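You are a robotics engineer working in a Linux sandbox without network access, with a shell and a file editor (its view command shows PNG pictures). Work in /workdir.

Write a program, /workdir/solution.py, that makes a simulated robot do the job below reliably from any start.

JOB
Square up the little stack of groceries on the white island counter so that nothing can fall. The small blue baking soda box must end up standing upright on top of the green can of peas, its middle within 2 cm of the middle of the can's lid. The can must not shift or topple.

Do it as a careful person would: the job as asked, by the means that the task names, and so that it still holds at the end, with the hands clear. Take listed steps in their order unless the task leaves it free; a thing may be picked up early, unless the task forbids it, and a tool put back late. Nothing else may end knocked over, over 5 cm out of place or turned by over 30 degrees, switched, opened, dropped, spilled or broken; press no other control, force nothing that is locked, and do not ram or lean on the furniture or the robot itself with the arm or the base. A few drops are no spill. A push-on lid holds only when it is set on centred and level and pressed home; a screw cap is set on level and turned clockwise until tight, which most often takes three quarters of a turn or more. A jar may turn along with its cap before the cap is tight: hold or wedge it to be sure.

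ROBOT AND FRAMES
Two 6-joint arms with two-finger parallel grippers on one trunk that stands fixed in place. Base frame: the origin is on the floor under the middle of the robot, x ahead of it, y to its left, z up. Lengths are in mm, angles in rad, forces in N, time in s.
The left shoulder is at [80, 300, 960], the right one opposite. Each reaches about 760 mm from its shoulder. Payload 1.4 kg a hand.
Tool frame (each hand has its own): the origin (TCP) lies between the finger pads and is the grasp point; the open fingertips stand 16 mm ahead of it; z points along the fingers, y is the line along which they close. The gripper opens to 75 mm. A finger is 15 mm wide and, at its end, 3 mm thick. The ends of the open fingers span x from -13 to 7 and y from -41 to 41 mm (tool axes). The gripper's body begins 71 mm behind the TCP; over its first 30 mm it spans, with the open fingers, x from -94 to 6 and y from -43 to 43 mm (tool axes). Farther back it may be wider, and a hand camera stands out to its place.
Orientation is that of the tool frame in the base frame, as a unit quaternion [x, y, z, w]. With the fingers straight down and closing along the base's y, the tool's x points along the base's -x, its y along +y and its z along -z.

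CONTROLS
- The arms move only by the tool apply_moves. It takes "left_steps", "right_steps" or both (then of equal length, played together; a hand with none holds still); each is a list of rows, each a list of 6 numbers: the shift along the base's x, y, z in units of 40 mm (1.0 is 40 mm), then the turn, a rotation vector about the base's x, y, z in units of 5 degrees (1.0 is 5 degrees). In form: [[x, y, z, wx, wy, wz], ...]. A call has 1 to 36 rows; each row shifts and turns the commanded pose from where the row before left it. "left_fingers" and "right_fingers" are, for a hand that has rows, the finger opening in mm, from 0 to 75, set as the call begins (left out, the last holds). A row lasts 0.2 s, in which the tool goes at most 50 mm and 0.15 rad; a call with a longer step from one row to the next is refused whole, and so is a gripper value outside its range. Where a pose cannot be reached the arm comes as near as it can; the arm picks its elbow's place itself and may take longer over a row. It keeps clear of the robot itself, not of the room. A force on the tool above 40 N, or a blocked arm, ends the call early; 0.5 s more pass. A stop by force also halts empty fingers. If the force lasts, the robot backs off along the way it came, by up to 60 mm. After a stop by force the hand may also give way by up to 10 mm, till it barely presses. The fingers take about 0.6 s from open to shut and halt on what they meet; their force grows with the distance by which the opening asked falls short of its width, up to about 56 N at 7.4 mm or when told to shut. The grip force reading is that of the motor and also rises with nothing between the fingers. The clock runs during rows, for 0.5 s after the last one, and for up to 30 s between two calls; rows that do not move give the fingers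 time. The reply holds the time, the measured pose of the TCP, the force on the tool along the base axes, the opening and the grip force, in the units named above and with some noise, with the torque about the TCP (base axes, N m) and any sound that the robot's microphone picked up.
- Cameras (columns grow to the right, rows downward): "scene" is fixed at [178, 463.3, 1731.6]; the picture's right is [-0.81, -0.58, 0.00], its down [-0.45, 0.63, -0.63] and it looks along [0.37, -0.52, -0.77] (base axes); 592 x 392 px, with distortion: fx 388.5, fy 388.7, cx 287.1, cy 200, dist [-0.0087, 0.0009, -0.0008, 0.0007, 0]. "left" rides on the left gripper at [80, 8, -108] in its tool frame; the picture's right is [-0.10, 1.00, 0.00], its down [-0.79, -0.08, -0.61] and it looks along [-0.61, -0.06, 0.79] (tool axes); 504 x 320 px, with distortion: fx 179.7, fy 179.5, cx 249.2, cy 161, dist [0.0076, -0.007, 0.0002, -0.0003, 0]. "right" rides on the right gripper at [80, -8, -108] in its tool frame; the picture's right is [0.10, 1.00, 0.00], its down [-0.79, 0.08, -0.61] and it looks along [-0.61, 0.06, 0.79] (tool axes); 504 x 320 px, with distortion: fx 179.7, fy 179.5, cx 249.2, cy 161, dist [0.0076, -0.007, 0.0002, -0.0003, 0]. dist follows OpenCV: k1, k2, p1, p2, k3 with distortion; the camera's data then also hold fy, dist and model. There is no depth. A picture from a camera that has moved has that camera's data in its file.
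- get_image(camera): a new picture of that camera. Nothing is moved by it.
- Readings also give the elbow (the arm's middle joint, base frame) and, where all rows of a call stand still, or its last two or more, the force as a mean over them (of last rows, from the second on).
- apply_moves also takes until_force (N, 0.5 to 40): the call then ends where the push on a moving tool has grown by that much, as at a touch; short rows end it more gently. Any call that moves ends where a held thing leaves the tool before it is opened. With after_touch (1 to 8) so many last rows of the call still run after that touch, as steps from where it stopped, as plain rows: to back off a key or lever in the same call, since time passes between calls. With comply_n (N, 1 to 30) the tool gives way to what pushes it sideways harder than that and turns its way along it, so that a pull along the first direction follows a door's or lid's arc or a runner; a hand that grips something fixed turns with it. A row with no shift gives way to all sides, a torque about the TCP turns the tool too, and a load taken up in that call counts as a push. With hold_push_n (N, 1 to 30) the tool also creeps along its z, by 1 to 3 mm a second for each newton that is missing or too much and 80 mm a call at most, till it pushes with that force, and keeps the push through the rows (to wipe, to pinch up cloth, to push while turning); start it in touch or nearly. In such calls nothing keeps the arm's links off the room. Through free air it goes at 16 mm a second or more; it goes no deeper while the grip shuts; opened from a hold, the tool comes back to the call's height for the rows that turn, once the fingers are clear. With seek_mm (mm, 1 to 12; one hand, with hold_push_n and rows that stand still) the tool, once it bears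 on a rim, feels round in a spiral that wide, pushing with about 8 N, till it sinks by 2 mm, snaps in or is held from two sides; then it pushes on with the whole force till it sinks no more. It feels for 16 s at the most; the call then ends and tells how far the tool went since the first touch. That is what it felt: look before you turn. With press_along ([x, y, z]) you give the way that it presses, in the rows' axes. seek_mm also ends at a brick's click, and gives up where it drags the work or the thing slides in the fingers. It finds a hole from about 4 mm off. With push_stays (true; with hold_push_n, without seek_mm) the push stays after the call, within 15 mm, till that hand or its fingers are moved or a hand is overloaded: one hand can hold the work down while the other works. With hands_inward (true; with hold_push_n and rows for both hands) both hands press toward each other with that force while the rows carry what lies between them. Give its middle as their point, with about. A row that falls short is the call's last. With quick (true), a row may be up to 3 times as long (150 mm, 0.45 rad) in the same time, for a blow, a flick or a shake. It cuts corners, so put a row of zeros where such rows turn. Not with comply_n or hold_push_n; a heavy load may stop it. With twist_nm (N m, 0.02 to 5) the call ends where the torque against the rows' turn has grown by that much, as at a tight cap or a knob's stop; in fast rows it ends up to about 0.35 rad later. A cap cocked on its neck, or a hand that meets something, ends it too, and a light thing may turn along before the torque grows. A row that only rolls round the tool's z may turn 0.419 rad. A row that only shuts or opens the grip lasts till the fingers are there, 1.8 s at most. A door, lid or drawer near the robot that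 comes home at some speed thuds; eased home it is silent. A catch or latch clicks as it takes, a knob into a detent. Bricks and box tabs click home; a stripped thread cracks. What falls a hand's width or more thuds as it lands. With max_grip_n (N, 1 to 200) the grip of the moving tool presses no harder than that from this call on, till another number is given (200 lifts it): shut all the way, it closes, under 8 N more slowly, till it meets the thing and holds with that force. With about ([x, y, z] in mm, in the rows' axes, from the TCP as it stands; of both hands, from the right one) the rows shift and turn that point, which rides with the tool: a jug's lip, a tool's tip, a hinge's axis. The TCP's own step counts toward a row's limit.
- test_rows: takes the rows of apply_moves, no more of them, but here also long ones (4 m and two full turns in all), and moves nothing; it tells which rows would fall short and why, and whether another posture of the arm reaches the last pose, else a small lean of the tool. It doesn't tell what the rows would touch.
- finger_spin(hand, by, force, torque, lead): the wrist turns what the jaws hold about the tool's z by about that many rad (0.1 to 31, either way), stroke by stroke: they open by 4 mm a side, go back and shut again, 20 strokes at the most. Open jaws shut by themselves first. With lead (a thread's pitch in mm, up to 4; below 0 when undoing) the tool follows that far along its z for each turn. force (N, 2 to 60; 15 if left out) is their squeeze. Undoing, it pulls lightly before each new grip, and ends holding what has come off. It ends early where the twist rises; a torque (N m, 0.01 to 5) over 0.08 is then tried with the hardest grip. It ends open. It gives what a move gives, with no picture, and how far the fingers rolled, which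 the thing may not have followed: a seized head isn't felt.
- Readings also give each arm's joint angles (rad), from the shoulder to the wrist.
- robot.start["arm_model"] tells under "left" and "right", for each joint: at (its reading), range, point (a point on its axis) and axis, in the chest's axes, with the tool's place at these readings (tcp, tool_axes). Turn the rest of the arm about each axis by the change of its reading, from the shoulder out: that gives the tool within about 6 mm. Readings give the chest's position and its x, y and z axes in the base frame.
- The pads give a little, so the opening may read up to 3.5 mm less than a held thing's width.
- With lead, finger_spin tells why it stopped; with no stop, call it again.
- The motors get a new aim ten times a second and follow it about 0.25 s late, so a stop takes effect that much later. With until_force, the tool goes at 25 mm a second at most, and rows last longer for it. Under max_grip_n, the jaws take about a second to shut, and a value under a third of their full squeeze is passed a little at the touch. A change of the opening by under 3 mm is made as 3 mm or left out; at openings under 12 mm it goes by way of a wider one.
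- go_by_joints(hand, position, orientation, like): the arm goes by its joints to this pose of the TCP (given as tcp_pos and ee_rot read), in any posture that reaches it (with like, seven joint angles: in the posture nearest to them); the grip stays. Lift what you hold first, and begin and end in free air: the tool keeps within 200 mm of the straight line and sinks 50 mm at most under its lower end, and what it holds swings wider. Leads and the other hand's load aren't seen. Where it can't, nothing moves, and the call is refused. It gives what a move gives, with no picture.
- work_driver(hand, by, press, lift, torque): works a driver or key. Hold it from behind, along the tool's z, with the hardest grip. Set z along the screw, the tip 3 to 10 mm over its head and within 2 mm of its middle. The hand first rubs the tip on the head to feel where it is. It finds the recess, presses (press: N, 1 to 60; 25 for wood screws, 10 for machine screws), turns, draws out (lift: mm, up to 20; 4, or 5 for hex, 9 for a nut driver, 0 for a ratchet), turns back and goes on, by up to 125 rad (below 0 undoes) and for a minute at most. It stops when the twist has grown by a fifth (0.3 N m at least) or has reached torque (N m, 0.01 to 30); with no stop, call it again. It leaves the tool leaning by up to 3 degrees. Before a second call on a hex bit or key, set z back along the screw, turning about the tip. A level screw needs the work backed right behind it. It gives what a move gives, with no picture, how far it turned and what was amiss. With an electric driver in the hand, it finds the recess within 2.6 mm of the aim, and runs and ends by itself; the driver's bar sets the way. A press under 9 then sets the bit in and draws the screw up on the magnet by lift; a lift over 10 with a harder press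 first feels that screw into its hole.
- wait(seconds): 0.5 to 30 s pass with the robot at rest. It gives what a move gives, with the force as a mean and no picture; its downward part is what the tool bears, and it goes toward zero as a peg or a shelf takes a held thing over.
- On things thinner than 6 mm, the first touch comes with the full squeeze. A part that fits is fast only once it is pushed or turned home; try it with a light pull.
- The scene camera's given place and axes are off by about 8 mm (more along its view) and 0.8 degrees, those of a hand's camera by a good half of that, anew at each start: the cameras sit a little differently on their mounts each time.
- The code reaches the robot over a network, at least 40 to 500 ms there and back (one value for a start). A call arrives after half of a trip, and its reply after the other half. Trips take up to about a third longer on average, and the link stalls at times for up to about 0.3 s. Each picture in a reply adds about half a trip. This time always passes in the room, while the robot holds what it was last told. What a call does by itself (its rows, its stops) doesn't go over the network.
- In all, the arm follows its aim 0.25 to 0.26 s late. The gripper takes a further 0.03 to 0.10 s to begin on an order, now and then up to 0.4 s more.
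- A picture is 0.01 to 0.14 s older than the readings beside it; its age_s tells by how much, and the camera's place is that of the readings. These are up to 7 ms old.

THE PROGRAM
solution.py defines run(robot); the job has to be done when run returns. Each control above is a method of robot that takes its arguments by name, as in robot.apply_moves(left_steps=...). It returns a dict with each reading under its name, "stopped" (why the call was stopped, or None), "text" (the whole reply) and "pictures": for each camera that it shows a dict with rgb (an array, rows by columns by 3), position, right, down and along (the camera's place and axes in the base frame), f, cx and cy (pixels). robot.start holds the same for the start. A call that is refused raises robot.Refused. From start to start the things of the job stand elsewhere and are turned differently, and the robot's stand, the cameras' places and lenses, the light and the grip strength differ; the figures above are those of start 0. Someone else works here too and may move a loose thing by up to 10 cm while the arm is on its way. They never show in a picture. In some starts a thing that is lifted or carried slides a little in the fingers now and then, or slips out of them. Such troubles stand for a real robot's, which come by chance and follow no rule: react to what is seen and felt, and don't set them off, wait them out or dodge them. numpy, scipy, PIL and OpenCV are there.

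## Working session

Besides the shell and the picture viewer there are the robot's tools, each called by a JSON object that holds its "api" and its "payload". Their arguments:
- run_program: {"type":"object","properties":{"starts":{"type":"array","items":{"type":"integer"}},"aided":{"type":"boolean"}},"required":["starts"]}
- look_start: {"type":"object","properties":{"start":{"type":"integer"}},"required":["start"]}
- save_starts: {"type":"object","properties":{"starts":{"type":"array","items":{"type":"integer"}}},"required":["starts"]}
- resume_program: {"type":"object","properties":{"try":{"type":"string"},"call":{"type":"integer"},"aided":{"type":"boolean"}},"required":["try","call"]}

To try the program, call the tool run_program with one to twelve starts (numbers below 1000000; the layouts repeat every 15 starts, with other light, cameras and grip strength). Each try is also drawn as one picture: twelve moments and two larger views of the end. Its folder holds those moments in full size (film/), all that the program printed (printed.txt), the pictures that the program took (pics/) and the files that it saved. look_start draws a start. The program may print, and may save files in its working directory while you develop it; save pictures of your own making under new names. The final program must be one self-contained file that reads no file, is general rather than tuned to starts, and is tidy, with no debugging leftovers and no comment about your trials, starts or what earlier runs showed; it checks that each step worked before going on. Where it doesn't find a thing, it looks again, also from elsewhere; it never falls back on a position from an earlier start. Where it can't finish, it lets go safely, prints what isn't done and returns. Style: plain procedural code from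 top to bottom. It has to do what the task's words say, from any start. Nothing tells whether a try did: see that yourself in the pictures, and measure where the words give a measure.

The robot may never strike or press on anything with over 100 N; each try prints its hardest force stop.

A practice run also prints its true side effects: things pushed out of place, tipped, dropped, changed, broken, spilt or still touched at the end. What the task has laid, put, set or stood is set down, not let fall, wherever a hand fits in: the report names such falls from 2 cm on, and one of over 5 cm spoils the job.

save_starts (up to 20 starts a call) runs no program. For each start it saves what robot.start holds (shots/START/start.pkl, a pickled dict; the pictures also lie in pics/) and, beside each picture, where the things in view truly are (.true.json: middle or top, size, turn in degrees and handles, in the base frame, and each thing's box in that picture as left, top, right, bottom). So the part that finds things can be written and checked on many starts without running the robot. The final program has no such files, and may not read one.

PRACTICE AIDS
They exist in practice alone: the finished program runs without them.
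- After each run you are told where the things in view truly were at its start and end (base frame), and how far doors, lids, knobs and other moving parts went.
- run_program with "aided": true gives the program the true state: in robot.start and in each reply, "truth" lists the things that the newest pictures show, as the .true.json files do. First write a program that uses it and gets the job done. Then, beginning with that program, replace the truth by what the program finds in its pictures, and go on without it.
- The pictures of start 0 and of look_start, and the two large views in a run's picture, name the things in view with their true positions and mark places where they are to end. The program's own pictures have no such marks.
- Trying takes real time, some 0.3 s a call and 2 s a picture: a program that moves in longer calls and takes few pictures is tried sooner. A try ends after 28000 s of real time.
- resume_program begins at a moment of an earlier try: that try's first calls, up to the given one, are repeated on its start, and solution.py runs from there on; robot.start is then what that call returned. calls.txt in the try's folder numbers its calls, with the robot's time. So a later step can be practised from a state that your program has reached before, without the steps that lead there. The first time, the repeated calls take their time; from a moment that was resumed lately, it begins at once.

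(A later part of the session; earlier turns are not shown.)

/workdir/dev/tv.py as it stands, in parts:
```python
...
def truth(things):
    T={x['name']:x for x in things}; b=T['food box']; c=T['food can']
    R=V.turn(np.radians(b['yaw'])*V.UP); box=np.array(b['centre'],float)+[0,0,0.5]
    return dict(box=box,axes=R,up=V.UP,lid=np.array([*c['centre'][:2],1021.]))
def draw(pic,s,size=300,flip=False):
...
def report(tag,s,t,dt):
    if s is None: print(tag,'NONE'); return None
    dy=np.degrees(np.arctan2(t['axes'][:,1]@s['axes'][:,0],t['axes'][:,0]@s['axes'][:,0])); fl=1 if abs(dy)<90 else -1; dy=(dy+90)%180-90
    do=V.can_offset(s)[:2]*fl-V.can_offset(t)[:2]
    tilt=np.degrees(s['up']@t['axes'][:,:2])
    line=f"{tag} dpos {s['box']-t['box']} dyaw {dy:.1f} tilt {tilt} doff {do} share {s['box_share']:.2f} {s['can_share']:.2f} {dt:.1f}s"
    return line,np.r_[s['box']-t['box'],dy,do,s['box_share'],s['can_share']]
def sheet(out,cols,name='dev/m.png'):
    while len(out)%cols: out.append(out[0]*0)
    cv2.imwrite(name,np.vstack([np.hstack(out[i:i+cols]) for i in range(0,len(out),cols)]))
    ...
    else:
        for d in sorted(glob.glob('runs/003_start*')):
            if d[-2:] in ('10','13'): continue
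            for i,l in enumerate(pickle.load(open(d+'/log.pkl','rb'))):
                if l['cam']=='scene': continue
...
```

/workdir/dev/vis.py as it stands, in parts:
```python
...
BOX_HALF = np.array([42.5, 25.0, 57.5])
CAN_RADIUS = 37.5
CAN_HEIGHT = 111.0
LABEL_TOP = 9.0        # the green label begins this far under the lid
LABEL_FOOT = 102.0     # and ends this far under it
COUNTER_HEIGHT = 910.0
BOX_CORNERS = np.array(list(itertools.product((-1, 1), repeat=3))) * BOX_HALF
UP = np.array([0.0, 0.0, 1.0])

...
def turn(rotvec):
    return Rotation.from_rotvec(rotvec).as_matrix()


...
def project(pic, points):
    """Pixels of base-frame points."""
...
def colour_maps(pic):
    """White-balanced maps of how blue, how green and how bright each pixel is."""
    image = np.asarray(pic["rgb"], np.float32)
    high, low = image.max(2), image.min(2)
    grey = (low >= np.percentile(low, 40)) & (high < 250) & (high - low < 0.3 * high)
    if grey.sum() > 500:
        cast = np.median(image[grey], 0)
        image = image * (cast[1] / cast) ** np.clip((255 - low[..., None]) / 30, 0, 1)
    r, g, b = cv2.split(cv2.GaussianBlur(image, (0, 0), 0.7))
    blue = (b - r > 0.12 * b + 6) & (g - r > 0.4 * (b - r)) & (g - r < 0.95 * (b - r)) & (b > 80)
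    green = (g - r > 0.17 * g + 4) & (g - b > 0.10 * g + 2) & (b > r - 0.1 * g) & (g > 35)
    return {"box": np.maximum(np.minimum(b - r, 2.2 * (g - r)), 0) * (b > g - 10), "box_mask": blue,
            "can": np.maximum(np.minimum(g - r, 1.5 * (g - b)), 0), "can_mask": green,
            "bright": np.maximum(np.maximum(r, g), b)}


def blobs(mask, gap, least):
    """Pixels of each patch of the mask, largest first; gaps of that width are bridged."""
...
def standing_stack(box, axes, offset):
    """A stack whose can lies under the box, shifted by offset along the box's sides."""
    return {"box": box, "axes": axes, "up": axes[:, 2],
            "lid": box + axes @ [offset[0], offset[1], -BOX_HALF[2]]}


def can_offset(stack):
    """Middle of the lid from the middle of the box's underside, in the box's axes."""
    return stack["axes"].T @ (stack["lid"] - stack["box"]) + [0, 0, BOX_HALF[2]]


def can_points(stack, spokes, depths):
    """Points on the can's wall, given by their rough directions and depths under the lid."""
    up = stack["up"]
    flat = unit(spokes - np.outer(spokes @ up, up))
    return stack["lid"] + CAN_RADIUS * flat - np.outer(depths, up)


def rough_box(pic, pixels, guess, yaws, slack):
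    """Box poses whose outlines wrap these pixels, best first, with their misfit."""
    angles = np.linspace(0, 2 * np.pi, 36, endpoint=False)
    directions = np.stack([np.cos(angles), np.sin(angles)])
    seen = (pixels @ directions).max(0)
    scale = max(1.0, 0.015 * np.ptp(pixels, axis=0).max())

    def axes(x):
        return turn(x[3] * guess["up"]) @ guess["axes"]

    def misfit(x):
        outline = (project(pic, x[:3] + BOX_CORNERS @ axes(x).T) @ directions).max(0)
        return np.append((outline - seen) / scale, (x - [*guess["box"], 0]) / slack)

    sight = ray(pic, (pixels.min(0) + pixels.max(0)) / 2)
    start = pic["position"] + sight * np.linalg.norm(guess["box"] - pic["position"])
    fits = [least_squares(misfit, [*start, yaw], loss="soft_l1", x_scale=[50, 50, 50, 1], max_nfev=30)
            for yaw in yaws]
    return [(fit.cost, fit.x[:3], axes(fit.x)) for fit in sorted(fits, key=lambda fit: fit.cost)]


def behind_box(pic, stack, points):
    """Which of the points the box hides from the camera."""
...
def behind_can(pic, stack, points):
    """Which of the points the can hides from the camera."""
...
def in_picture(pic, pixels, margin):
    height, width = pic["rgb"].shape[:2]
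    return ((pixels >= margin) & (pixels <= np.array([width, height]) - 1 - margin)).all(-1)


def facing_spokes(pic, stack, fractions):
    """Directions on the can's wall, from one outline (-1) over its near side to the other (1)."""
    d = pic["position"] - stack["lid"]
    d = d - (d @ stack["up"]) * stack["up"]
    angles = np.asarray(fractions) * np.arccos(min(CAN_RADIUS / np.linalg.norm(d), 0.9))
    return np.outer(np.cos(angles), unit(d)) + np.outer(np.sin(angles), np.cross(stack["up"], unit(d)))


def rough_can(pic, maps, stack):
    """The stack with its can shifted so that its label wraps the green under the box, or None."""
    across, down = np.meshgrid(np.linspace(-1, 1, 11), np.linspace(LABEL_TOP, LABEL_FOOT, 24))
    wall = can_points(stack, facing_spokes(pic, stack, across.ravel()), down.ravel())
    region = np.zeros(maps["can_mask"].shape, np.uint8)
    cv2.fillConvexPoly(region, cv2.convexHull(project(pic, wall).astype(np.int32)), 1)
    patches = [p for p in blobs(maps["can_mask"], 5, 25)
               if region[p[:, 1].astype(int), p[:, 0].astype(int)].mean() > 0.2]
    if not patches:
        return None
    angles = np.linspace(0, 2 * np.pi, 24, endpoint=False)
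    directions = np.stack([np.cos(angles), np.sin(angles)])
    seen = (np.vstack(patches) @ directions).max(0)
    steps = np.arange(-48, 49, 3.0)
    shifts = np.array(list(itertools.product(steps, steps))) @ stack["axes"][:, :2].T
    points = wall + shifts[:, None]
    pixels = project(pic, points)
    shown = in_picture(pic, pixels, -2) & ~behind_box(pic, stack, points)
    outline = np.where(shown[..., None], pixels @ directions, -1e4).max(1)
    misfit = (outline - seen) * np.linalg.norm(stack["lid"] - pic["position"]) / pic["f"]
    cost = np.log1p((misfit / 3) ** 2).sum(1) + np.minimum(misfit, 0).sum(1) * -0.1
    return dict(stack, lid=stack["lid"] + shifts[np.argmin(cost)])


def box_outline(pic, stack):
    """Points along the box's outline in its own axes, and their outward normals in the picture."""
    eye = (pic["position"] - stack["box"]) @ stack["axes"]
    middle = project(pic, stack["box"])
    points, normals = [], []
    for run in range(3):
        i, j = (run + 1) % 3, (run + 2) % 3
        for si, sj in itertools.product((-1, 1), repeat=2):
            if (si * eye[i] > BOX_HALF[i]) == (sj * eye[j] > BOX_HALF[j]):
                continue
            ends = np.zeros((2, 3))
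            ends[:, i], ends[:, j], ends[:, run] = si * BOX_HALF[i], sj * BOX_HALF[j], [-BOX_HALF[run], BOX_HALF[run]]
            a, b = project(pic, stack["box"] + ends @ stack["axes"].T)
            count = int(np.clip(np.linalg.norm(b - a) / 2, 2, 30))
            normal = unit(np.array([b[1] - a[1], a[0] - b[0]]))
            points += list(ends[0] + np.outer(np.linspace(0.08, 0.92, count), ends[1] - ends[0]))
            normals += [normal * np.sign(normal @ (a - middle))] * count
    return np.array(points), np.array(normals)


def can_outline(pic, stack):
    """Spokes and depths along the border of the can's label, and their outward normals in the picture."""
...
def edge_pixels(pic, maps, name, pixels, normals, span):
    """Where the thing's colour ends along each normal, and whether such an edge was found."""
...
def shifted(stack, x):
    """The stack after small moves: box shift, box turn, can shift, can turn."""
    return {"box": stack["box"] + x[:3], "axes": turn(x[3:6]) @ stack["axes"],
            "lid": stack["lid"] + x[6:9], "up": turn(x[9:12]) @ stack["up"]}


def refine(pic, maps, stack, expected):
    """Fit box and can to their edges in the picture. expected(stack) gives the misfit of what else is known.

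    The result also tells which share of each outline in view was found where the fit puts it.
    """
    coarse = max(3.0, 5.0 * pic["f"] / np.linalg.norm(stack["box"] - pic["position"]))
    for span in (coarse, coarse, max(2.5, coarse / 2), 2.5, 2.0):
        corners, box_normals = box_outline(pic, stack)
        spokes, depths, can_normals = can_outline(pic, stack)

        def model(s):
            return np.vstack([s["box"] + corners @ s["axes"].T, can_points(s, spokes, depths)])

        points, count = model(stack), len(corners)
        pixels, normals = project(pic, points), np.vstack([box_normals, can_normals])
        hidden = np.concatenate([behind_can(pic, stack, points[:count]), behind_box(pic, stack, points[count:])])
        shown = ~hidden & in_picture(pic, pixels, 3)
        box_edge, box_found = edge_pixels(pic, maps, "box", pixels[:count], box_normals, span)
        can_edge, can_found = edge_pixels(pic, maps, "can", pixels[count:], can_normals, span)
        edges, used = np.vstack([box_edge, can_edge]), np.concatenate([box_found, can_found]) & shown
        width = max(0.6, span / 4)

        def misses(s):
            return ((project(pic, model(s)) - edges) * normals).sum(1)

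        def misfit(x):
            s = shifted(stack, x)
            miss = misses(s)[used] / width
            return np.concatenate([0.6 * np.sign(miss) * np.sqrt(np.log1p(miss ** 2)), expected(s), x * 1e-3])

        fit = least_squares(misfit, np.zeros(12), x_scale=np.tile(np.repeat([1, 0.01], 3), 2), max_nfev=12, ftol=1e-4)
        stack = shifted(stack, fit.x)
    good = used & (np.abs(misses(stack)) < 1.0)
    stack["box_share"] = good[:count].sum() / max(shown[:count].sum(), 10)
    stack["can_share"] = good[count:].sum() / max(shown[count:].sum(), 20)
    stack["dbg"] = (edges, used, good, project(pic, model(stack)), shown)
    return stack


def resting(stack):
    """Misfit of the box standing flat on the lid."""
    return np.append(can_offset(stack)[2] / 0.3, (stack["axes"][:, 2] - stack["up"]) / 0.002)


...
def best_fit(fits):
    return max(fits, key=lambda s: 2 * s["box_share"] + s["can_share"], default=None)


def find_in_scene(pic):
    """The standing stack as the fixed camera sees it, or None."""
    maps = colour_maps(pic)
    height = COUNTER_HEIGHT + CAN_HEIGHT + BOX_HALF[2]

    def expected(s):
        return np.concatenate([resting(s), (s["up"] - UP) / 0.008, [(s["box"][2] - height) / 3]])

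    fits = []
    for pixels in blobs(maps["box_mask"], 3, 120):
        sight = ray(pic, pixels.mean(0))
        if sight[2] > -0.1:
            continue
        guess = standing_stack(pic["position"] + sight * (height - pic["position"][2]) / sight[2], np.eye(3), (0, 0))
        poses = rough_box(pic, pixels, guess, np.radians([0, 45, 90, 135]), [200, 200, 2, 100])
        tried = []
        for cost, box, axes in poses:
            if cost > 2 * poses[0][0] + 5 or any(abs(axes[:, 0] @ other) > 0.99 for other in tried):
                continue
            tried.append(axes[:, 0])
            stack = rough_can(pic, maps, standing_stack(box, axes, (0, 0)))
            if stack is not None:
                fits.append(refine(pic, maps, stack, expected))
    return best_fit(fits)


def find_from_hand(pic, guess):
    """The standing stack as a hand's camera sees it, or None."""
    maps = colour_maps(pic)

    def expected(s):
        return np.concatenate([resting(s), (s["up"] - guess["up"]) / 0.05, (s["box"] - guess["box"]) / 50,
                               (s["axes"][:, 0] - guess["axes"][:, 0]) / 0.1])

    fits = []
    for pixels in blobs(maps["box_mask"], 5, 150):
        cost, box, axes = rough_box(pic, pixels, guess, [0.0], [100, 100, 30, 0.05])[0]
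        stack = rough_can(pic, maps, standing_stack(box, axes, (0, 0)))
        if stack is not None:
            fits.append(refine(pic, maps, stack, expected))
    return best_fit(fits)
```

View /workdir/dev/m.png

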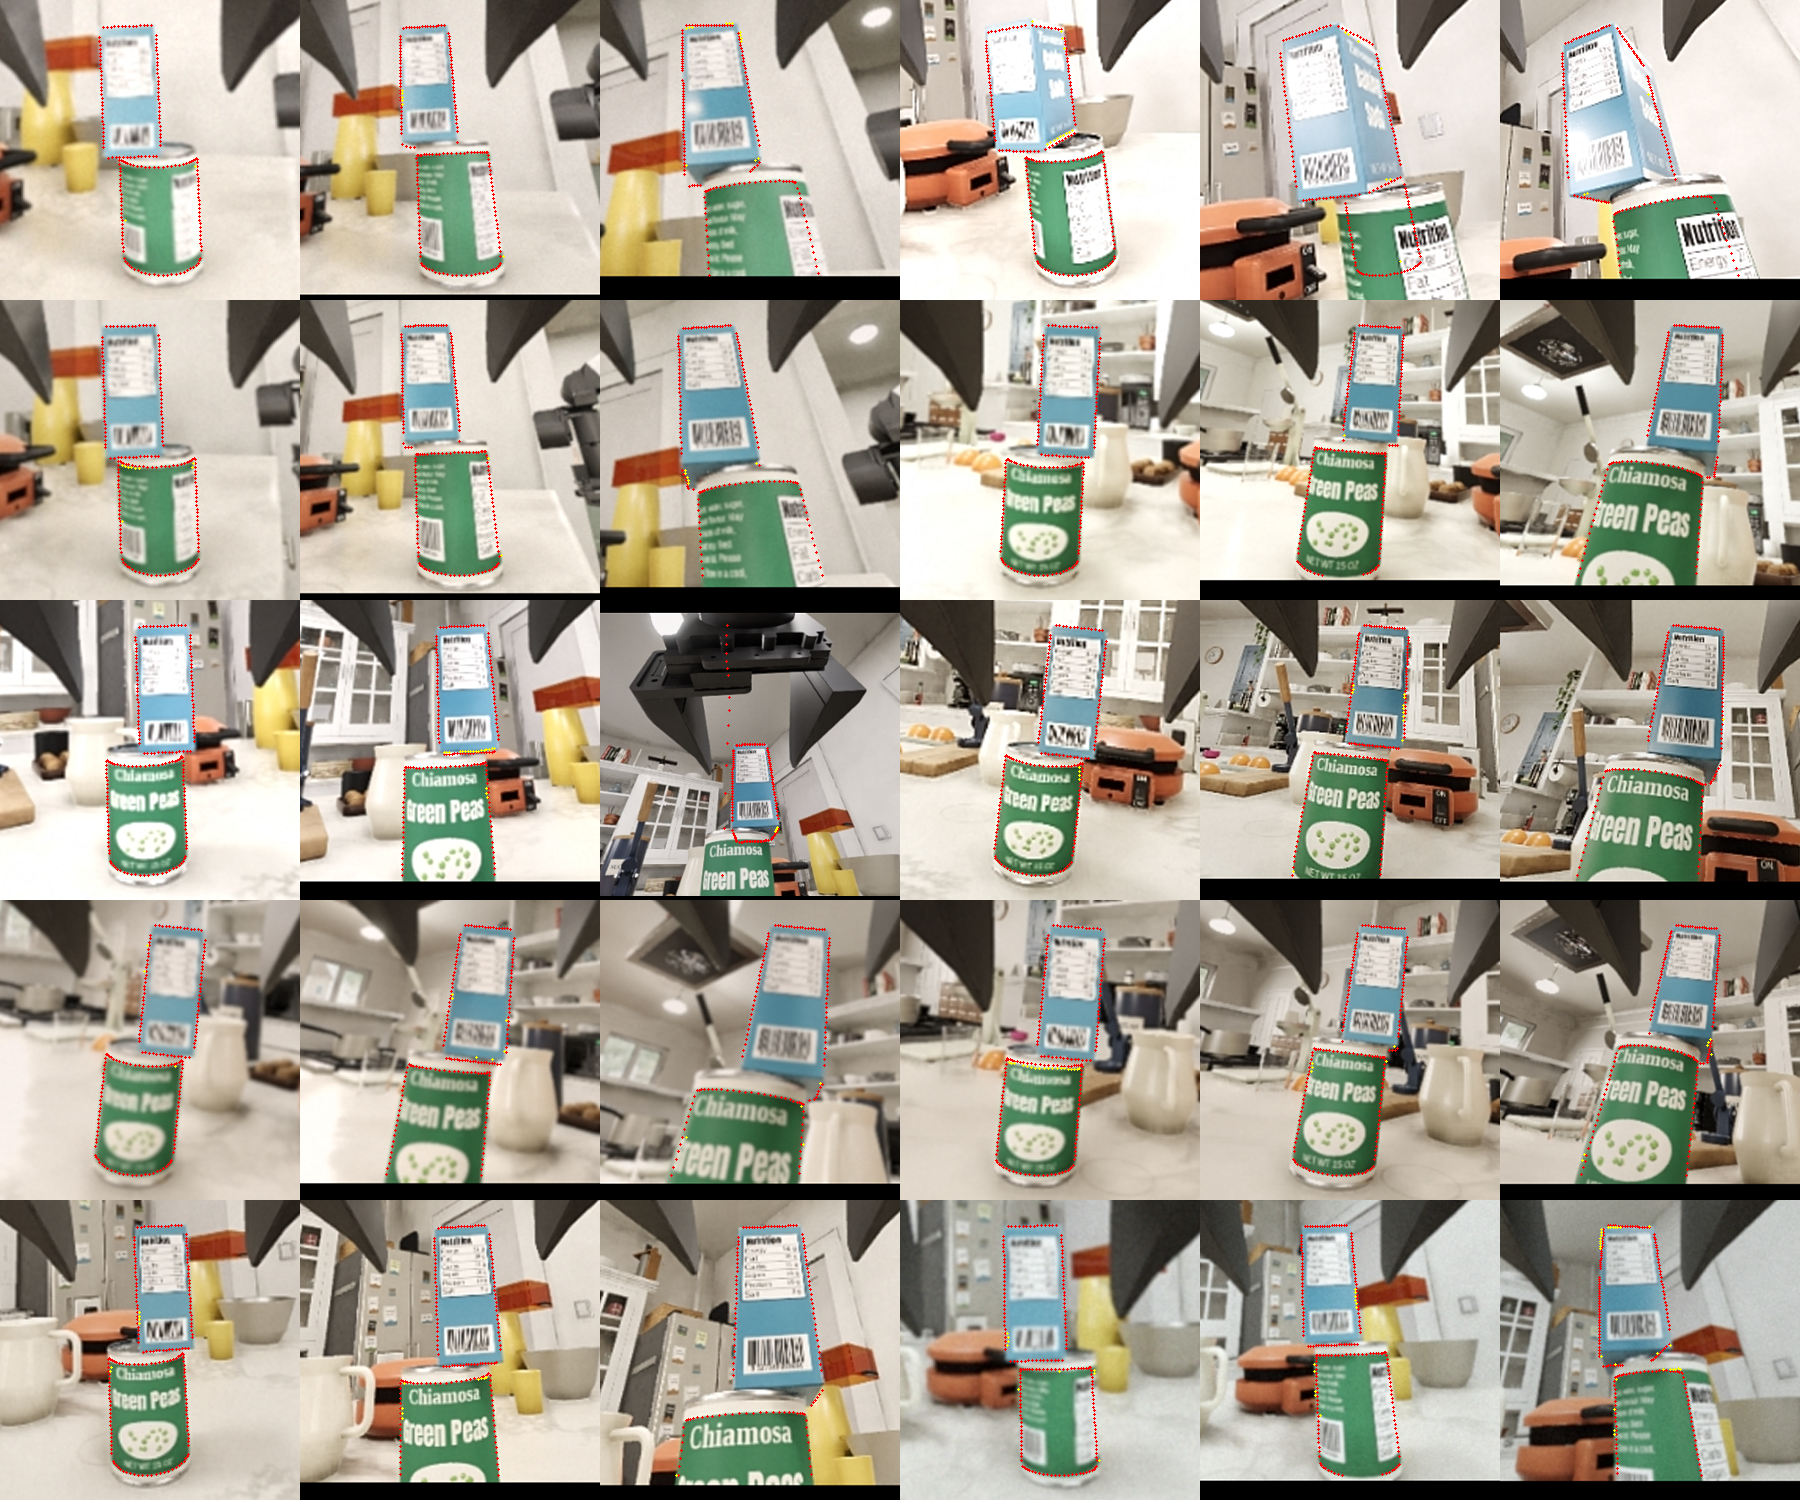

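```bash
cd /workdir; cat > dev/cal.py <<'E'
import sys; sys.path.insert(0,'dev')
from tv import *
from scipy.optimize import least_squares
D=[]
V.LABEL_TOP=11; V.LABEL_FOOT=100
for d in sorted(glob.glob('runs/003_start*')):
    if d[-2:] in ('10','13'): continue
    for i,l in enumerate(pickle.load(open(d+'/log.pkl','rb'))):
        if l['cam']=='scene': continue
        t=truth(l['truth']); pic=l['pic']; maps=V.colour_maps(pic); off=V.can_offset(t)
        px=V.blobs(maps['box_mask'],5,150)[0]
        c,box,axes=V.rough_box(pic,px,t,[0.0],[100,100,30,0.05])[0]
        s=V.standing_stack(box,axes,off)
        ex=lambda s,t=t,off=off: np.concatenate([V.resting(s),(s['up']-t['up'])/0.05,(s['axes'][:,0]-t['axes'][:,0])/0.05,(V.can_offset(s)-off)[:2]/0.5])
        for k in range(2): s=V.refine(pic,maps,s,ex)
        D.append((pic,maps,s,ex,t)); print(report(d[9:]+f' {i}',s,t,0)[0])
sheet([draw(d[0],d[2],flip=True) for d in D],6)
# joint: linearised
import scipy.linalg
H=np.zeros((5,5));g=np.zeros(5)
for pic,maps,s,ex,t in D:
    corners,bn=V.box_outline(pic,s); sp,de,cn=V.can_outline(pic,s); n=len(corners)
    def model(s,q):
        dd=de+np.r_[np.full(25,q[0]),np.full(25,q[1]),np.zeros(50)]
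        return np.vstack([s['box']+corners@s['axes'].T,V.can_points(s,sp,dd)+q[2]*sp])
    pts=model(s,np.zeros(5)); px=V.project(pic,pts); N=np.vstack([bn,cn])
    hid=np.r_[V.behind_can(pic,s,pts[:n]),V.behind_box(pic,s,pts[n:])]
    be,bf=V.edge_pixels(pic,maps,'box',px[:n],bn,2.5); ce,cf=V.edge_pixels(pic,maps,'can',px[n:],cn,2.5)
    E=np.vstack([be,ce]); used=np.r_[bf,cf]&~hid&V.in_picture(pic,px,3)
    def f(x):
        s2=V.shifted(s,x[:12]); q=x[12:]
        m=((V.project(pic,model(s2,q))-E)*N).sum(1)+np.r_[np.full(n,q[3]),np.full(100,q[4])]
        return np.r_[m[used],ex(s2),x[:12]*1e-3]
    r0=f(np.zeros(17)); J=np.column_stack([(f(np.eye(17)[k]*1e-4)-r0)/1e-4 for k in range(17)])
    w=np.ones(len(r0)); w[:used.sum()]=1/(1+(r0[:used.sum()]/0.8)**2)
    A=J.T@(J*w[:,None]); b=J.T@(w*r0); K=np.linalg.solve(A[:12,:12],A[:12,12:])
    H+=A[12:,12:]-A[12:,:12]@K; g+=b[12:]-K.T@b[:12]
np.set_printoptions(precision=2)
print('dtop dfoot drad boxbias canbias',-np.linalg.solve(H,g),np.sqrt(np.diag(np.linalg.inv(H))))
E
python dev/cal.py
```

```text
start1 0 dpos [-6.1 -9.8  6.8] dyaw -2.5 tilt [1.  2.7] doff [-0.   0.1] share 0.88 0.60 0.0s
start1 2 dpos [-6.2 -9.4  7.6] dyaw -1.7 tilt [0.3 2.8] doff [0. 0.] share 0.82 0.66 0.0s
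start1 3 dpos [ 1.9 -6.3  8.7] dyaw 7.7 tilt [1.6 1.9] doff [0.  0.1] share 0.78 0.29 0.0s
start11 0 dpos [ 2.8 -2.2 -8.4] dyaw -0.1 tilt [-0.6 -1.6] doff [-0.   0.1] share 0.57 0.63 0.0s
start11 2 dpos [ 7.1 -3.2 -8.4] dyaw -0.7 tilt [-0.6 -1.8] doff [-0.   0.1] share 0.58 0.62 0.0s
start11 3 dpos [10.9 -3.5 -7.3] dyaw -1.9 tilt [-0.1 -1. ] doff [-0. -0.] share 0.54 0.81 0.0s
start2 0 dpos [-3.6  0.3 13.2] dyaw -1.0 tilt [0.6 2.7] doff [0. 0.] share 1.00 0.62 0.0s
start2 2 dpos [-7.7  0.9 13.2] dyaw 2.5 tilt [0.7 1.9] doff [0.1 0.6] share 0.83 0.68 0.0s
start2 3 dpos [-11.2  -0.2  11.3] dyaw -1.2 tilt [1.5 2.7] doff [ 0.  -0.1] share 0.92 0.65 0.0s
start3 0 dpos [ 1.6  2.5 21.5] dyaw -1.0 tilt [-2.1  1.1] doff [ 0.  -0.1] share 0.98 0.90 0.0s
start3 2 dpos [-2.8  1.9 20.7] dyaw -0.7 tilt [-2.3  1. ] doff [0.1 0. ] share 0.96 0.94 0.0s
start3 3 dpos [-5.8  1.6 20.8] dyaw -1.0 tilt [-3.4  0.3] doff [ 0.1 -0. ] share 0.91 0.92 0.0s
start4 0 dpos [  1.9 -13.1   0.8] dyaw -1.0 tilt [ 0.4 -2.2] doff [-0. -0.] share 0.98 0.91 0.0s
start4 2 dpos [  2.1 -10.6   2.3] dyaw -1.1 tilt [ 0.1 -3.2] doff [-0.  -0.1] share 0.98 0.93 0.0s
start4 3 dpos [ 5.2 -6.1  5.7] dyaw 5.1 tilt [-0.9 -2.6] doff [-0.  -0.7] share 0.95 0.80 0.0s
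start5 0 dpos [1.7 7.2 8.7] dyaw 0.3 tilt [ 0.  -1.6] doff [ 0. -0.] share 1.00 0.87 0.0s
start5 2 dpos [ 2.1  2.7 11.2] dyaw 1.1 tilt [-1.6 -0.9] doff [0.1 0.1] share 0.99 0.83 0.0s
start5 3 dpos [ 1.   0.8 12.7] dyaw 0.5 tilt [-1.7 -0.5] doff [ 0. -0.] share 0.90 0.73 0.0s
start6 0 dpos [-4.4  7.   0.9] dyaw 1.2 tilt [-0.7 -0.8] doff [-0.  0.] share 0.88 0.89 0.0s
start6 2 dpos [-3.4  6.7  0.8] dyaw 2.3 tilt [-0.9  0.3] doff [0.1 0.2] share 1.00 0.86 0.0s
start6 3 dpos [-1.9  4.4  0.4] dyaw 1.4 tilt [-0.9  0.5] doff [0.1 0.1] share 0.89 0.72 0.0s
start7 0 dpos [ 5.4 10.1 35.7] dyaw 0.6 tilt [-4.  -0.6] doff [0.1 0.1] share 1.00 0.85 0.0s
start7 2 dpos [-1.8  6.8 35.6] dyaw 0.3 tilt [-4.5 -0.9] doff [0.1 0. ] share 0.96 0.83 0.0s
start7 3 dpos [-6.4  3.  37. ] dyaw -0.2 tilt [-5.1 -1. ] doff [0.1 0. ] share 0.88 0.65 0.0s
start8 0 dpos [-2.8 -3.3 -6.7] dyaw -2.3 tilt [ 1.7 -1.9] doff [-0.  -0.2] share 0.88 0.89 0.0s
start8 2 dpos [-0.9 -0.2 -6.4] dyaw -1.2 tilt [ 0.2 -2.6] doff [-0.  -0.1] share 1.00 0.92 0.0s
start8 3 dpos [ 2.3  0.9 -6.4] dyaw -0.7 tilt [-0.1 -3.2] doff [-0.  -0.1] share 0.92 0.97 0.0s
start9 0 dpos [-16.4 -10.1  28.3] dyaw -1.5 tilt [3.7 2.1] doff [-0.  0.] share 0.99 0.59 0.0s
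start9 2 dpos [-15.8  -2.7  24. ] dyaw 2.1 tilt [3.1 2.6] doff [0.  0.4] share 0.86 0.62 0.0s
start9 3 dpos [-18.5  -0.5  21.2] dyaw -1.1 tilt [3.8 4. ] doff [-0.1 -0.1] share 0.93 0.59 0.0s
dtop dfoot drad boxbias canbias [ 0.94  3.46  0.45  0.36 -0.23] [0.35 0.53 0.24 0.07 0.16]
```

```bash
cd /workdir; python - <<'E'
import pickle,cv2,numpy as np
L=pickle.load(open('/workdir/runs/003_start11/log.pkl','rb'))
a=L[2]['pic']['rgb'][::-1,::-1,::-1][135:275,200:320]
L=pickle.load(open('/workdir/runs/003_start13/log.pkl','rb'))
b=L[3]['pic']['rgb'][::-1,::-1,::-1]
c=pickle.load(open('shots/7/start.pkl','rb'))['pictures']['scene']['rgb'][195:335,150:270,::-1]
cv2.imwrite('/workdir/dev/m.png',np.hstack([cv2.resize(np.hstack([a,c]),None,fx=4,fy=4,interpolation=cv2.INTER_CUBIC),cv2.resize(b,(882,560))]))
E
```

```text
(no output)
```

View /workdir/dev/m.png

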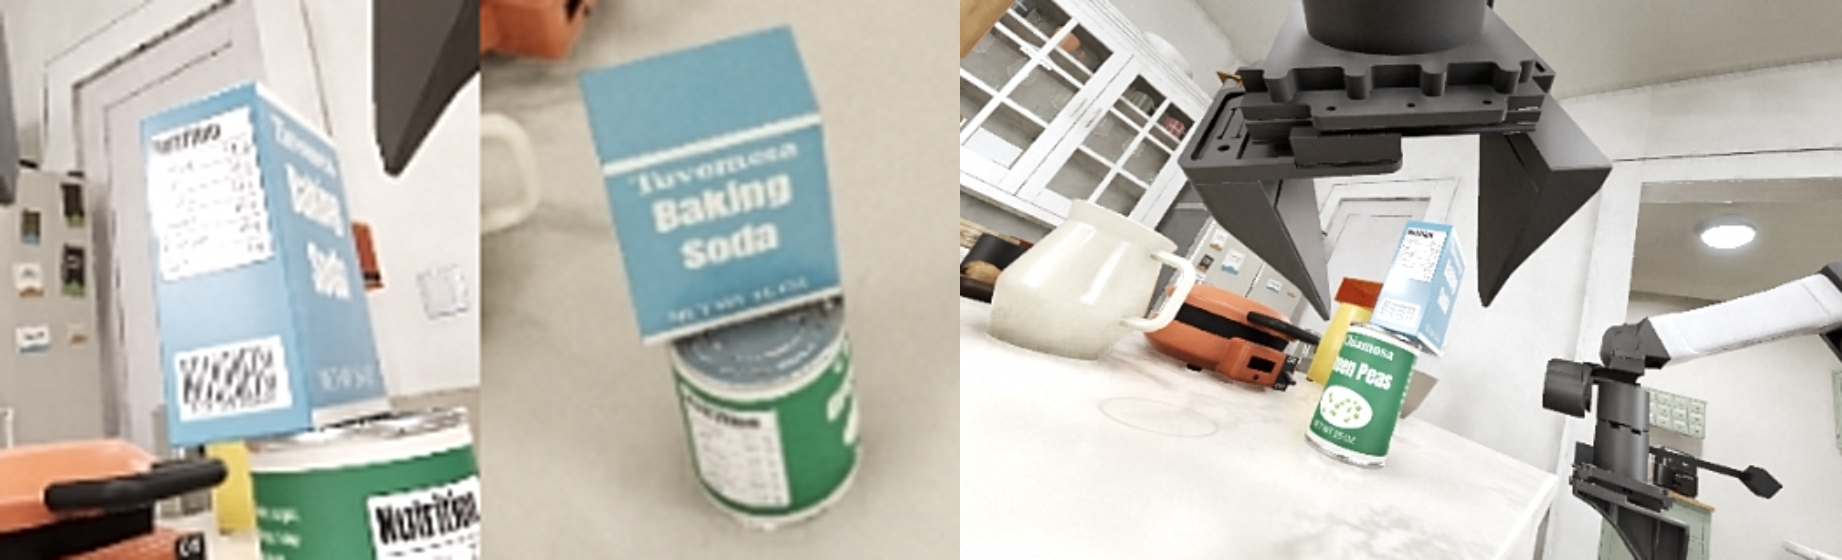

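```bash
cd /workdir; python - <<'E'
s=open('dev/vis.py').read()
s=s.replace("LABEL_TOP = 9.0 ","LABEL_TOP = 11.8").replace("LABEL_FOOT = 102.0","LABEL_FOOT = 101.5")
s=s.replace("CAN_RADIUS = 37.5","BOX_BAND = 6.0         # white band along the top and foot of the broad faces\nCAN_RADIUS = 37.5")
s=s.replace('''            a, b = project(pic, stack["box"] + ends @ stack["axes"].T)
''','''            if run == 0 and si * eye[1] > BOX_HALF[1]:
                ends[:, 2] -= sj * BOX_BAND
            a, b = project(pic, stack["box"] + ends @ stack["axes"].T)
''')
a=s.index('def refine'); b=s.index('def resting')
s=s[:a]+'''def refine(pic, maps, stack, expected):
    """Fit box and can to their edges in the picture. expected(stack) gives the misfit of what else is known.

    The result also tells how much of each outline in view was found where the fit puts it.
    """
    coarse = max(3.0, 6.0 * pic["f"] / np.linalg.norm(stack["box"] - pic["position"]))
    for span in np.concatenate([np.geomspace(coarse, 2.5, 7), [2.5] * 3]):
        corners, box_normals = box_outline(pic, stack)
        spokes, depths, can_normals = can_outline(pic, stack)

        def model(s):
            return np.vstack([s["box"] + corners @ s["axes"].T, can_points(s, spokes, depths)])

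        points, count = model(stack), len(corners)
        pixels, normals = project(pic, points), np.vstack([box_normals, can_normals])
        hidden = np.concatenate([behind_can(pic, stack, points[:count]), behind_box(pic, stack, points[count:])])
        shown = ~hidden & in_picture(pic, pixels, 3)
        box_edge, box_found = edge_pixels(pic, maps, "box", pixels[:count], box_normals, span)
        can_edge, can_found = edge_pixels(pic, maps, "can", pixels[count:], can_normals, span)
        edges = np.vstack([box_edge - COLOUR_BLEED * box_normals, can_edge])
        used = np.concatenate([box_found, can_found]) & shown

        def misfit(x):
            s = shifted(stack, x)
            return np.concatenate([((project(pic, model(s)) - edges) * normals).sum(1), expected(s)])

        miss = misfit(np.zeros(12))
        slopes = np.column_stack([(misfit(1e-4 * step) - miss) / 1e-4 for step in np.eye(12)])
        damping = np.diag(np.tile(np.repeat([1 / 15, 1 / 0.1], 3), 2) ** 2)
        weights, x = np.ones(len(miss)), np.zeros(12)
        for _ in range(6):
            left = (miss + slopes @ x)[:len(used)]
            weights[:len(used)] = 0.7 * used / (1 + (left / (0.3 * span)) ** 2) ** 1.5
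            x = -np.linalg.solve(slopes.T @ (slopes * weights[:, None]) + damping, slopes.T @ (weights * miss))
        stack = shifted(stack, x)
    agree = used / (1 + (left / 1.2) ** 2)
    stack["box_share"] = agree[:count].sum() / max(shown[:count].sum(), 10)
    stack["can_share"] = agree[count:].sum() / max(shown[count:].sum(), 20)
    stack["score"] = 2 * stack["box_share"] + stack["can_share"] - 0.01 * (expected(stack) ** 2).sum()
    stack["dbg"] = (edges, used, agree > 0.5, project(pic, model(stack)), shown)
    return stack


'''+s[b:]
s=s.replace("COUNTER_HEIGHT = 910.0\n","COUNTER_HEIGHT = 910.0\nCOLOUR_BLEED = 0.35    # px by which the blue spreads over the box's edge\n")
s=s.replace('key=lambda s: 2 * s["box_share"] + s["can_share"]','key=lambda s: s["score"]')
a=s.index('def rough_can'); b=s.index('def box_outline')
s=s[:a]+'''def rough_can(pic, maps, stack, heights):
    """The stack with its can shifted so that its label wraps the green under the box, or None."""
    across, down = np.meshgrid(np.linspace(-1, 1, 9), np.linspace(LABEL_TOP, LABEL_FOOT, 16))
    wall = can_points(stack, facing_spokes(pic, stack, across.ravel()), down.ravel())
    region = np.zeros(maps["can_mask"].shape, np.uint8)
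    cv2.fillConvexPoly(region, cv2.convexHull(project(pic, wall).astype(np.int32)), 1)
    patches = [p for p in blobs(maps["can_mask"], 5, 25)
               if region[p[:, 1].astype(int), p[:, 0].astype(int)].mean() > 0.2]
    if not patches:
        return None
    green = np.vstack(patches)
    reach = green @ DIRECTIONS
    whole = in_picture(pic, green[reach.argmax(0)], 4)
    steps = np.arange(-44, 45, 4.0)
    shifts = np.array(list(itertools.product(steps, steps, heights))) @ stack["axes"].T
    points = wall + shifts[:, None]
    pixels = project(pic, points)
    shown = in_picture(pic, pixels, -6) & ~behind_box(pic, stack, points)
    pixels = np.where(shown[..., None], pixels, green.mean(0)).astype(np.float32)
    outline = (pixels @ DIRECTIONS.astype(np.float32)).max(1)
    misfit = (outline - reach.max(0)) * np.linalg.norm(stack["lid"] - pic["position"]) / pic["f"]
    cost = (np.log1p((misfit / 3) ** 2) * whole - 0.15 * np.minimum(misfit, 0)).sum(1)
    return dict(stack, lid=stack["lid"] + shifts[np.argmin(cost)])


'''+s[b:]
s=s.replace('''UP = np''','''DIRECTIONS = np.array([[np.cos(a), np.sin(a)] for a in np.radians(np.arange(0, 360, 12))]).T
UP = np''')
s=s.replace('''    angles = np.linspace(0, 2 * np.pi, 36, endpoint=False)
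    directions = np.stack([np.cos(angles), np.sin(angles)])
    seen = (pixels @ directions).max(0)
''','''    seen = (pixels @ DIRECTIONS).max(0)
''').replace("@ directions).max(0)\n        return","@ DIRECTIONS).max(0)\n        return")
s=s.replace("rough_can(pic, maps, standing_stack(box, axes, (0, 0)))","rough_can(pic, maps, standing_stack(box, axes, (0, 0)), [0])",1)
a=s.index('    for pixels in blobs(maps["box_mask"], 5, 150)')
s=s[:a]+'''    for pixels in blobs(maps["box_mask"], 5, 150)[:2]:
        cost, box, axes = rough_box(pic, pixels, guess, [0.0], [100, 100, 30, 0.03])[0]
        stack = rough_can(pic, maps, standing_stack(box, axes, (0, 0)), [-8, -4, 0, 4, 8])
        if stack is not None:
            for yaw in (0, -0.08, 0.08):
                start = standing_stack(box, turn(yaw * guess["up"]) @ axes, can_offset(stack))
                fits.append(refine(pic, maps, start, expected))
    return best_fit(fits)
'''
open('dev/vis.py','w').write(s)
E
python dev/tv.py s; cp dev/m.png dev/a.png; python dev/tv.py h; sed -i 's/^V.LABEL_TOP=.*//' dev/cal.py; sed -i 's/E=np.vstack(\[be,ce\])/E=np.vstack([be-V.COLOUR_BLEED*bn,ce])/' dev/cal.py; cp dev/m.png dev/b.png; python dev/cal.py | tail -1
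```

```text
0 dpos [13.3  0.2 -1. ] dyaw -4.1 tilt [0.1 0.1] doff [0.8 1.9] share 0.76 0.81 0.1s
1 dpos [ 12.2 -11.   -3.2] dyaw -0.4 tilt [ 0.1 -0.1] doff [0.2 1.1] share 0.95 0.36 0.3s
2 dpos [10.8  4.1 -0.5] dyaw 0.4 tilt [ 0.1 -0.2] doff [-0.5  2.9] share 0.67 0.32 0.2s
3 dpos [-1.4  7.5 -0.9] dyaw -1.1 tilt [-0.  -0.1] doff [1.2 4.1] share 0.48 0.36 0.2s
4 dpos [ 3.5 -3.4 -2.8] dyaw -3.2 tilt [0.  0.1] doff [-1.3 -1.9] share 0.84 0.58 0.1s
5 dpos [14.7 15.2 -1.4] dyaw 1.4 tilt [-0.  -0.4] doff [ 2.7 -0.3] share 0.69 0.36 0.1s
6 dpos [ 4.3 21.9 -1.6] dyaw 3.2 tilt [-0.  0.] doff [-1.3  2.9] share 0.70 0.38 0.1s
7 dpos [-3.6  5.8 -4.7] dyaw 0.6 tilt [-0.   0.1] doff [-1.9 -1.2] share 0.79 0.32 0.3s
8 dpos [ 6.4 22.4  0.1] dyaw -1.3 tilt [0.2 0.1] doff [-3.7  1.5] share 0.89 0.34 0.2s
9 dpos [-5.7 10.7 -2.5] dyaw -0.2 tilt [-0.1 -0. ] doff [ 1.6 -0.7] share 0.90 0.42 0.2s
10 dpos [-6.9 -0.4 -0.8] dyaw 0.1 tilt [-0.1 -0. ] doff [-1.4  1. ] share 0.68 0.67 0.2s
11 dpos [-7.9  6.8 -1.6] dyaw 5.2 tilt [-0.  -0.1] doff [-3.8  1.2] share 0.71 0.42 0.1s
12 dpos [13.9  9.3 -1.6] dyaw -1.0 tilt [0. 0.] doff [-0.6 -0. ] share 0.90 0.46 0.2s
13 dpos [-24.3 -28.3  -1.8] dyaw 3.8 tilt [ 0. -0.] doff [-7.7 10.1] share 0.58 0.65 0.2s
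14 dpos [-6.2  7.5 -1.4] dyaw 4.0 tilt [ 0.1 -0.1] doff [6.  1.3] share 0.43 0.67 0.2s
15 dpos [ -9.3 -21.    0.2] dyaw -7.4 tilt [ 0.1 -0. ] doff [-0.4  3.6] share 0.71 0.83 0.1s
16 dpos [22.6 13.9 -1.8] dyaw -6.5 tilt [0.1 0. ] doff [ 1.1 -1.2] share 0.67 0.35 0.2s
17 dpos [ 6.2  0.7 -0.8] dyaw -0.2 tilt [0.  0.2] doff [ 4.7 -1.3] share 0.55 0.22 0.3s
18 dpos [-1.  14.7 -0.6] dyaw -1.0 tilt [ 0.  -0.1] doff [1.1 1.6] share 0.63 0.60 0.2s
19 dpos [-11.6 -18.4  -1.4] dyaw 1.7 tilt [-0.1 -0. ] doff [3.5 1.2] share 0.56 0.42 0.1s
mean [ 1.5   2.91 -1.51 -0.29  0.03  1.38  0.7   0.48] 
sd [11.04 13.37  1.12  3.17  3.02  2.58  0.14  0.17]
start1 0 dpos [ -2.8 -13.    7. ] dyaw -0.1 tilt [1.  2.7] doff [2.  2.2] share 0.84 0.60 0.3s
start1 2 dpos [ -4.8 -12.5   9. ] dyaw -1.5 tilt [1.1 2.8] doff [4.5 0.5] share 0.76 0.64 0.2s
start1 3 dpos [ -4.1 -10.4   8.9] dyaw -2.8 tilt [1.1 3.1] doff [ 1.  -0.6] share 0.86 0.59 0.2s
start11 0 dpos [ 4.6 -4.8 -8.6] dyaw 0.5 tilt [-0.8 -1.6] doff [0.  0.4] share 0.71 0.63 0.2s
start11 2 dpos [ 7.6 -4.8 -7.7] dyaw -0.4 tilt [-0.2 -0.9] doff [-4.9 -1.7] share 0.72 0.60 0.2s
start11 3 dpos [11.4 -4.3 -6.9] dyaw -1.3 tilt [-0.6 -1.2] doff [0.4 0.1] share 0.55 0.80 0.2s
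start2 0 dpos [-1.3 -2.9 13.6] dyaw 0.2 tilt [0.8 2.6] doff [2.3 0.8] share 0.94 0.60 0.2s
start2 2 dpos [-7.2 -3.2 15. ] dyaw 0.6 tilt [1.7 2.7] doff [4.8 1.1] share 0.89 0.66 0.3s
start2 3 dpos [-11.2  -2.   12.1] dyaw -1.9 tilt [1.5 2.6] doff [ 1.2 -1.1] share 0.88 0.63 0.2s
start3 0 dpos [ 4.3  5.  21.6] dyaw -0.1 tilt [-1.8  1.1] doff [ 0.3 -0.7] share 0.93 0.85 0.2s
start3 2 dpos [-1.3  2.7 20.9] dyaw -0.8 tilt [-1.2  1.1] doff [3.2 0.3] share 0.85 0.89 0.2s
start3 3 dpos [-4.5  2.2 21.6] dyaw -1.5 tilt [-3.   0.3] doff [-0.4  0.2] share 0.83 0.87 0.2s
start4 0 dpos [  6.8 -14.5   1.3] dyaw 1.6 tilt [ 0.2 -2.2] doff [-2.7 -0.7] share 0.94 0.87 0.2s
start4 2 dpos [  5.  -12.    3.1] dyaw -0.6 tilt [ 0.  -3.2] doff [-3.7 -0.3] share 0.96 0.88 0.2s
start4 3 dpos [ 4.4 -9.   5.4] dyaw -0.1 tilt [-0.2 -3.5] doff [-3.4 -0.1] share 0.90 0.88 0.2s
start5 0 dpos [5.4 8.3 8.8] dyaw 0.6 tilt [ 0.2 -1.5] doff [-0.7  0.1] share 0.95 0.84 0.3s
start5 2 dpos [ 5.   3.3 12.2] dyaw 0.8 tilt [-1.8 -0.8] doff [-2.5  0.4] share 0.94 0.84 0.2s
start5 3 dpos [ 2.8  1.5 13.8] dyaw 0.8 tilt [-1.7 -0.5] doff [-1.1 -0.2] share 0.88 0.70 0.2s
start6 0 dpos [0.5 9.1 1.1] dyaw -2.7 tilt [-0.8 -0.4] doff [-4.2  2.3] share 0.89 0.81 0.2s
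start6 2 dpos [-2.1  6.4  0.2] dyaw 0.7 tilt [0.8 0.6] doff [4.4 2.2] share 0.92 0.87 0.2s
start6 3 dpos [-0.4  5.8  1.7] dyaw 1.1 tilt [-0.5  0.5] doff [3.3 0.2] share 0.83 0.75 0.2s
start7 0 dpos [ 7.5 11.1 34.3] dyaw 0.1 tilt [-1.4 -0.4] doff [8.7 1.1] share 0.96 0.81 0.2s
start7 2 dpos [-0.1  7.6 35.9] dyaw -0.1 tilt [-3.2 -0.7] doff [3.2 0.7] share 0.90 0.78 0.2s
start7 3 dpos [-5.   4.8 39.4] dyaw 0.6 tilt [-2.8 -1.2] doff [10.6 -1.2] share 0.83 0.71 0.2s
start8 0 dpos [ 1.  -2.3 -6.3] dyaw 1.4 tilt [ 1.3 -2. ] doff [ 0.2 -3.6] share 0.89 0.86 0.2s
start8 2 dpos [ 1.7 -2.1 -5.4] dyaw -0.4 tilt [-0.6 -2.7] doff [-3.9 -0.7] share 0.93 0.86 0.2s
start8 3 dpos [ 4.  -0.4 -5.4] dyaw -0.2 tilt [-0.4 -3.2] doff [-2.1 -0.4] share 0.91 0.96 0.2s
start9 0 dpos [-14.4 -11.4  27.5] dyaw -1.0 tilt [1.9 2.5] doff [-6.6  1.2] share 0.91 0.58 0.2s
start9 2 dpos [-13.4  -4.4  25.3] dyaw 1.5 tilt [3.5 3.2] doff [2.3 1.6] share 0.88 0.60 0.2s
start9 3 dpos [-17.3  -2.   22.6] dyaw -1.7 tilt [3.7 4. ] doff [-1.4 -0.5] share 0.92 0.57 0.2s
mean [-0.59 -1.61 10.73 -0.23  0.49  0.12  0.87  0.75] 
sd [ 6.85  7.13 13.34  1.15  3.82  1.21  0.09  0.12]
dtop dfoot drad boxbias canbias [ 0.35  2.08  0.34  0.12 -0.18] [0.35 0.54 0.24 0.07 0.16]
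```

```bash
cd /workdir; python - <<'E'
import cv2,numpy as np
b=cv2.imread('dev/b.png'); a=cv2.imread('dev/a.png')
t=lambda im,k: im[k//6*300:k//6*300+300,k%6*300:k%6*300+300]
cv2.imwrite('dev/m.png',cv2.resize(np.vstack([np.hstack([t(b,k) for k in (23,20,5,14)]),np.hstack([t(a,k) for k in (13,14,15,17)])]),None,fx=1.4,fy=1.4))
E
```

```text
(no output)
```

View /workdir/dev/m.png

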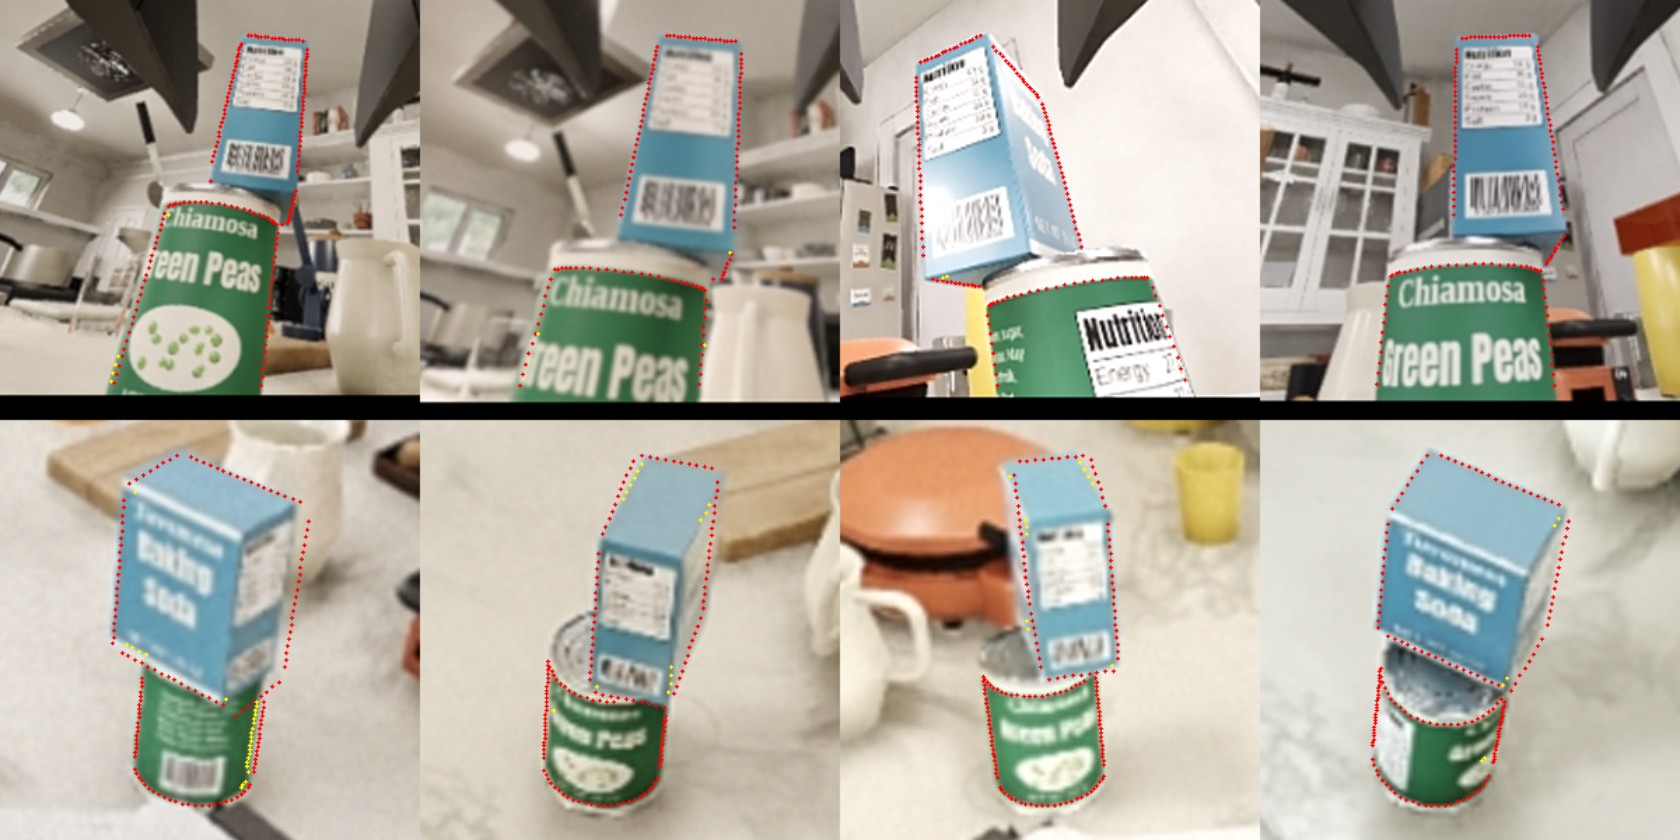

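```bash
cd /workdir; cat > dev/fing.py <<'E'
import sys; sys.path.insert(0,'dev')
from tv import *
from scipy.spatial.transform import Rotation as Rot
out=[]
for k in range(9):
    d=pickle.load(open(f'shots/{k}/start.pkl','rb'))
    for h in ('left','right'):
        pic=d['pictures'][h]; R=Rot.from_quat(d[h+'_ee_rot']).as_matrix(); p=np.array(d[h+'_tcp_pos'])
        im=cv2.resize(pic['rgb'][110:250,140:370,::-1],None,fx=2,fy=2,interpolation=cv2.INTER_CUBIC)
        for sg in (1,-1):
            for q in ([7,37.5,16],[-13,37.5,16],[7,41,16],[0,37.5,0],[-94,37.5,-71],[6,37.5,-30]):
                u=V.project(pic,p+R@(np.array(q)*[1,sg,1])); cv2.circle(im,(int((u[0]-140+.5)*2),int((u[1]-110+.5)*2)),2,(0,0,255),-1)
        out.append(im)
sheet(out[:16],4)
E
python dev/fing.py
```

```text
(no output)
```

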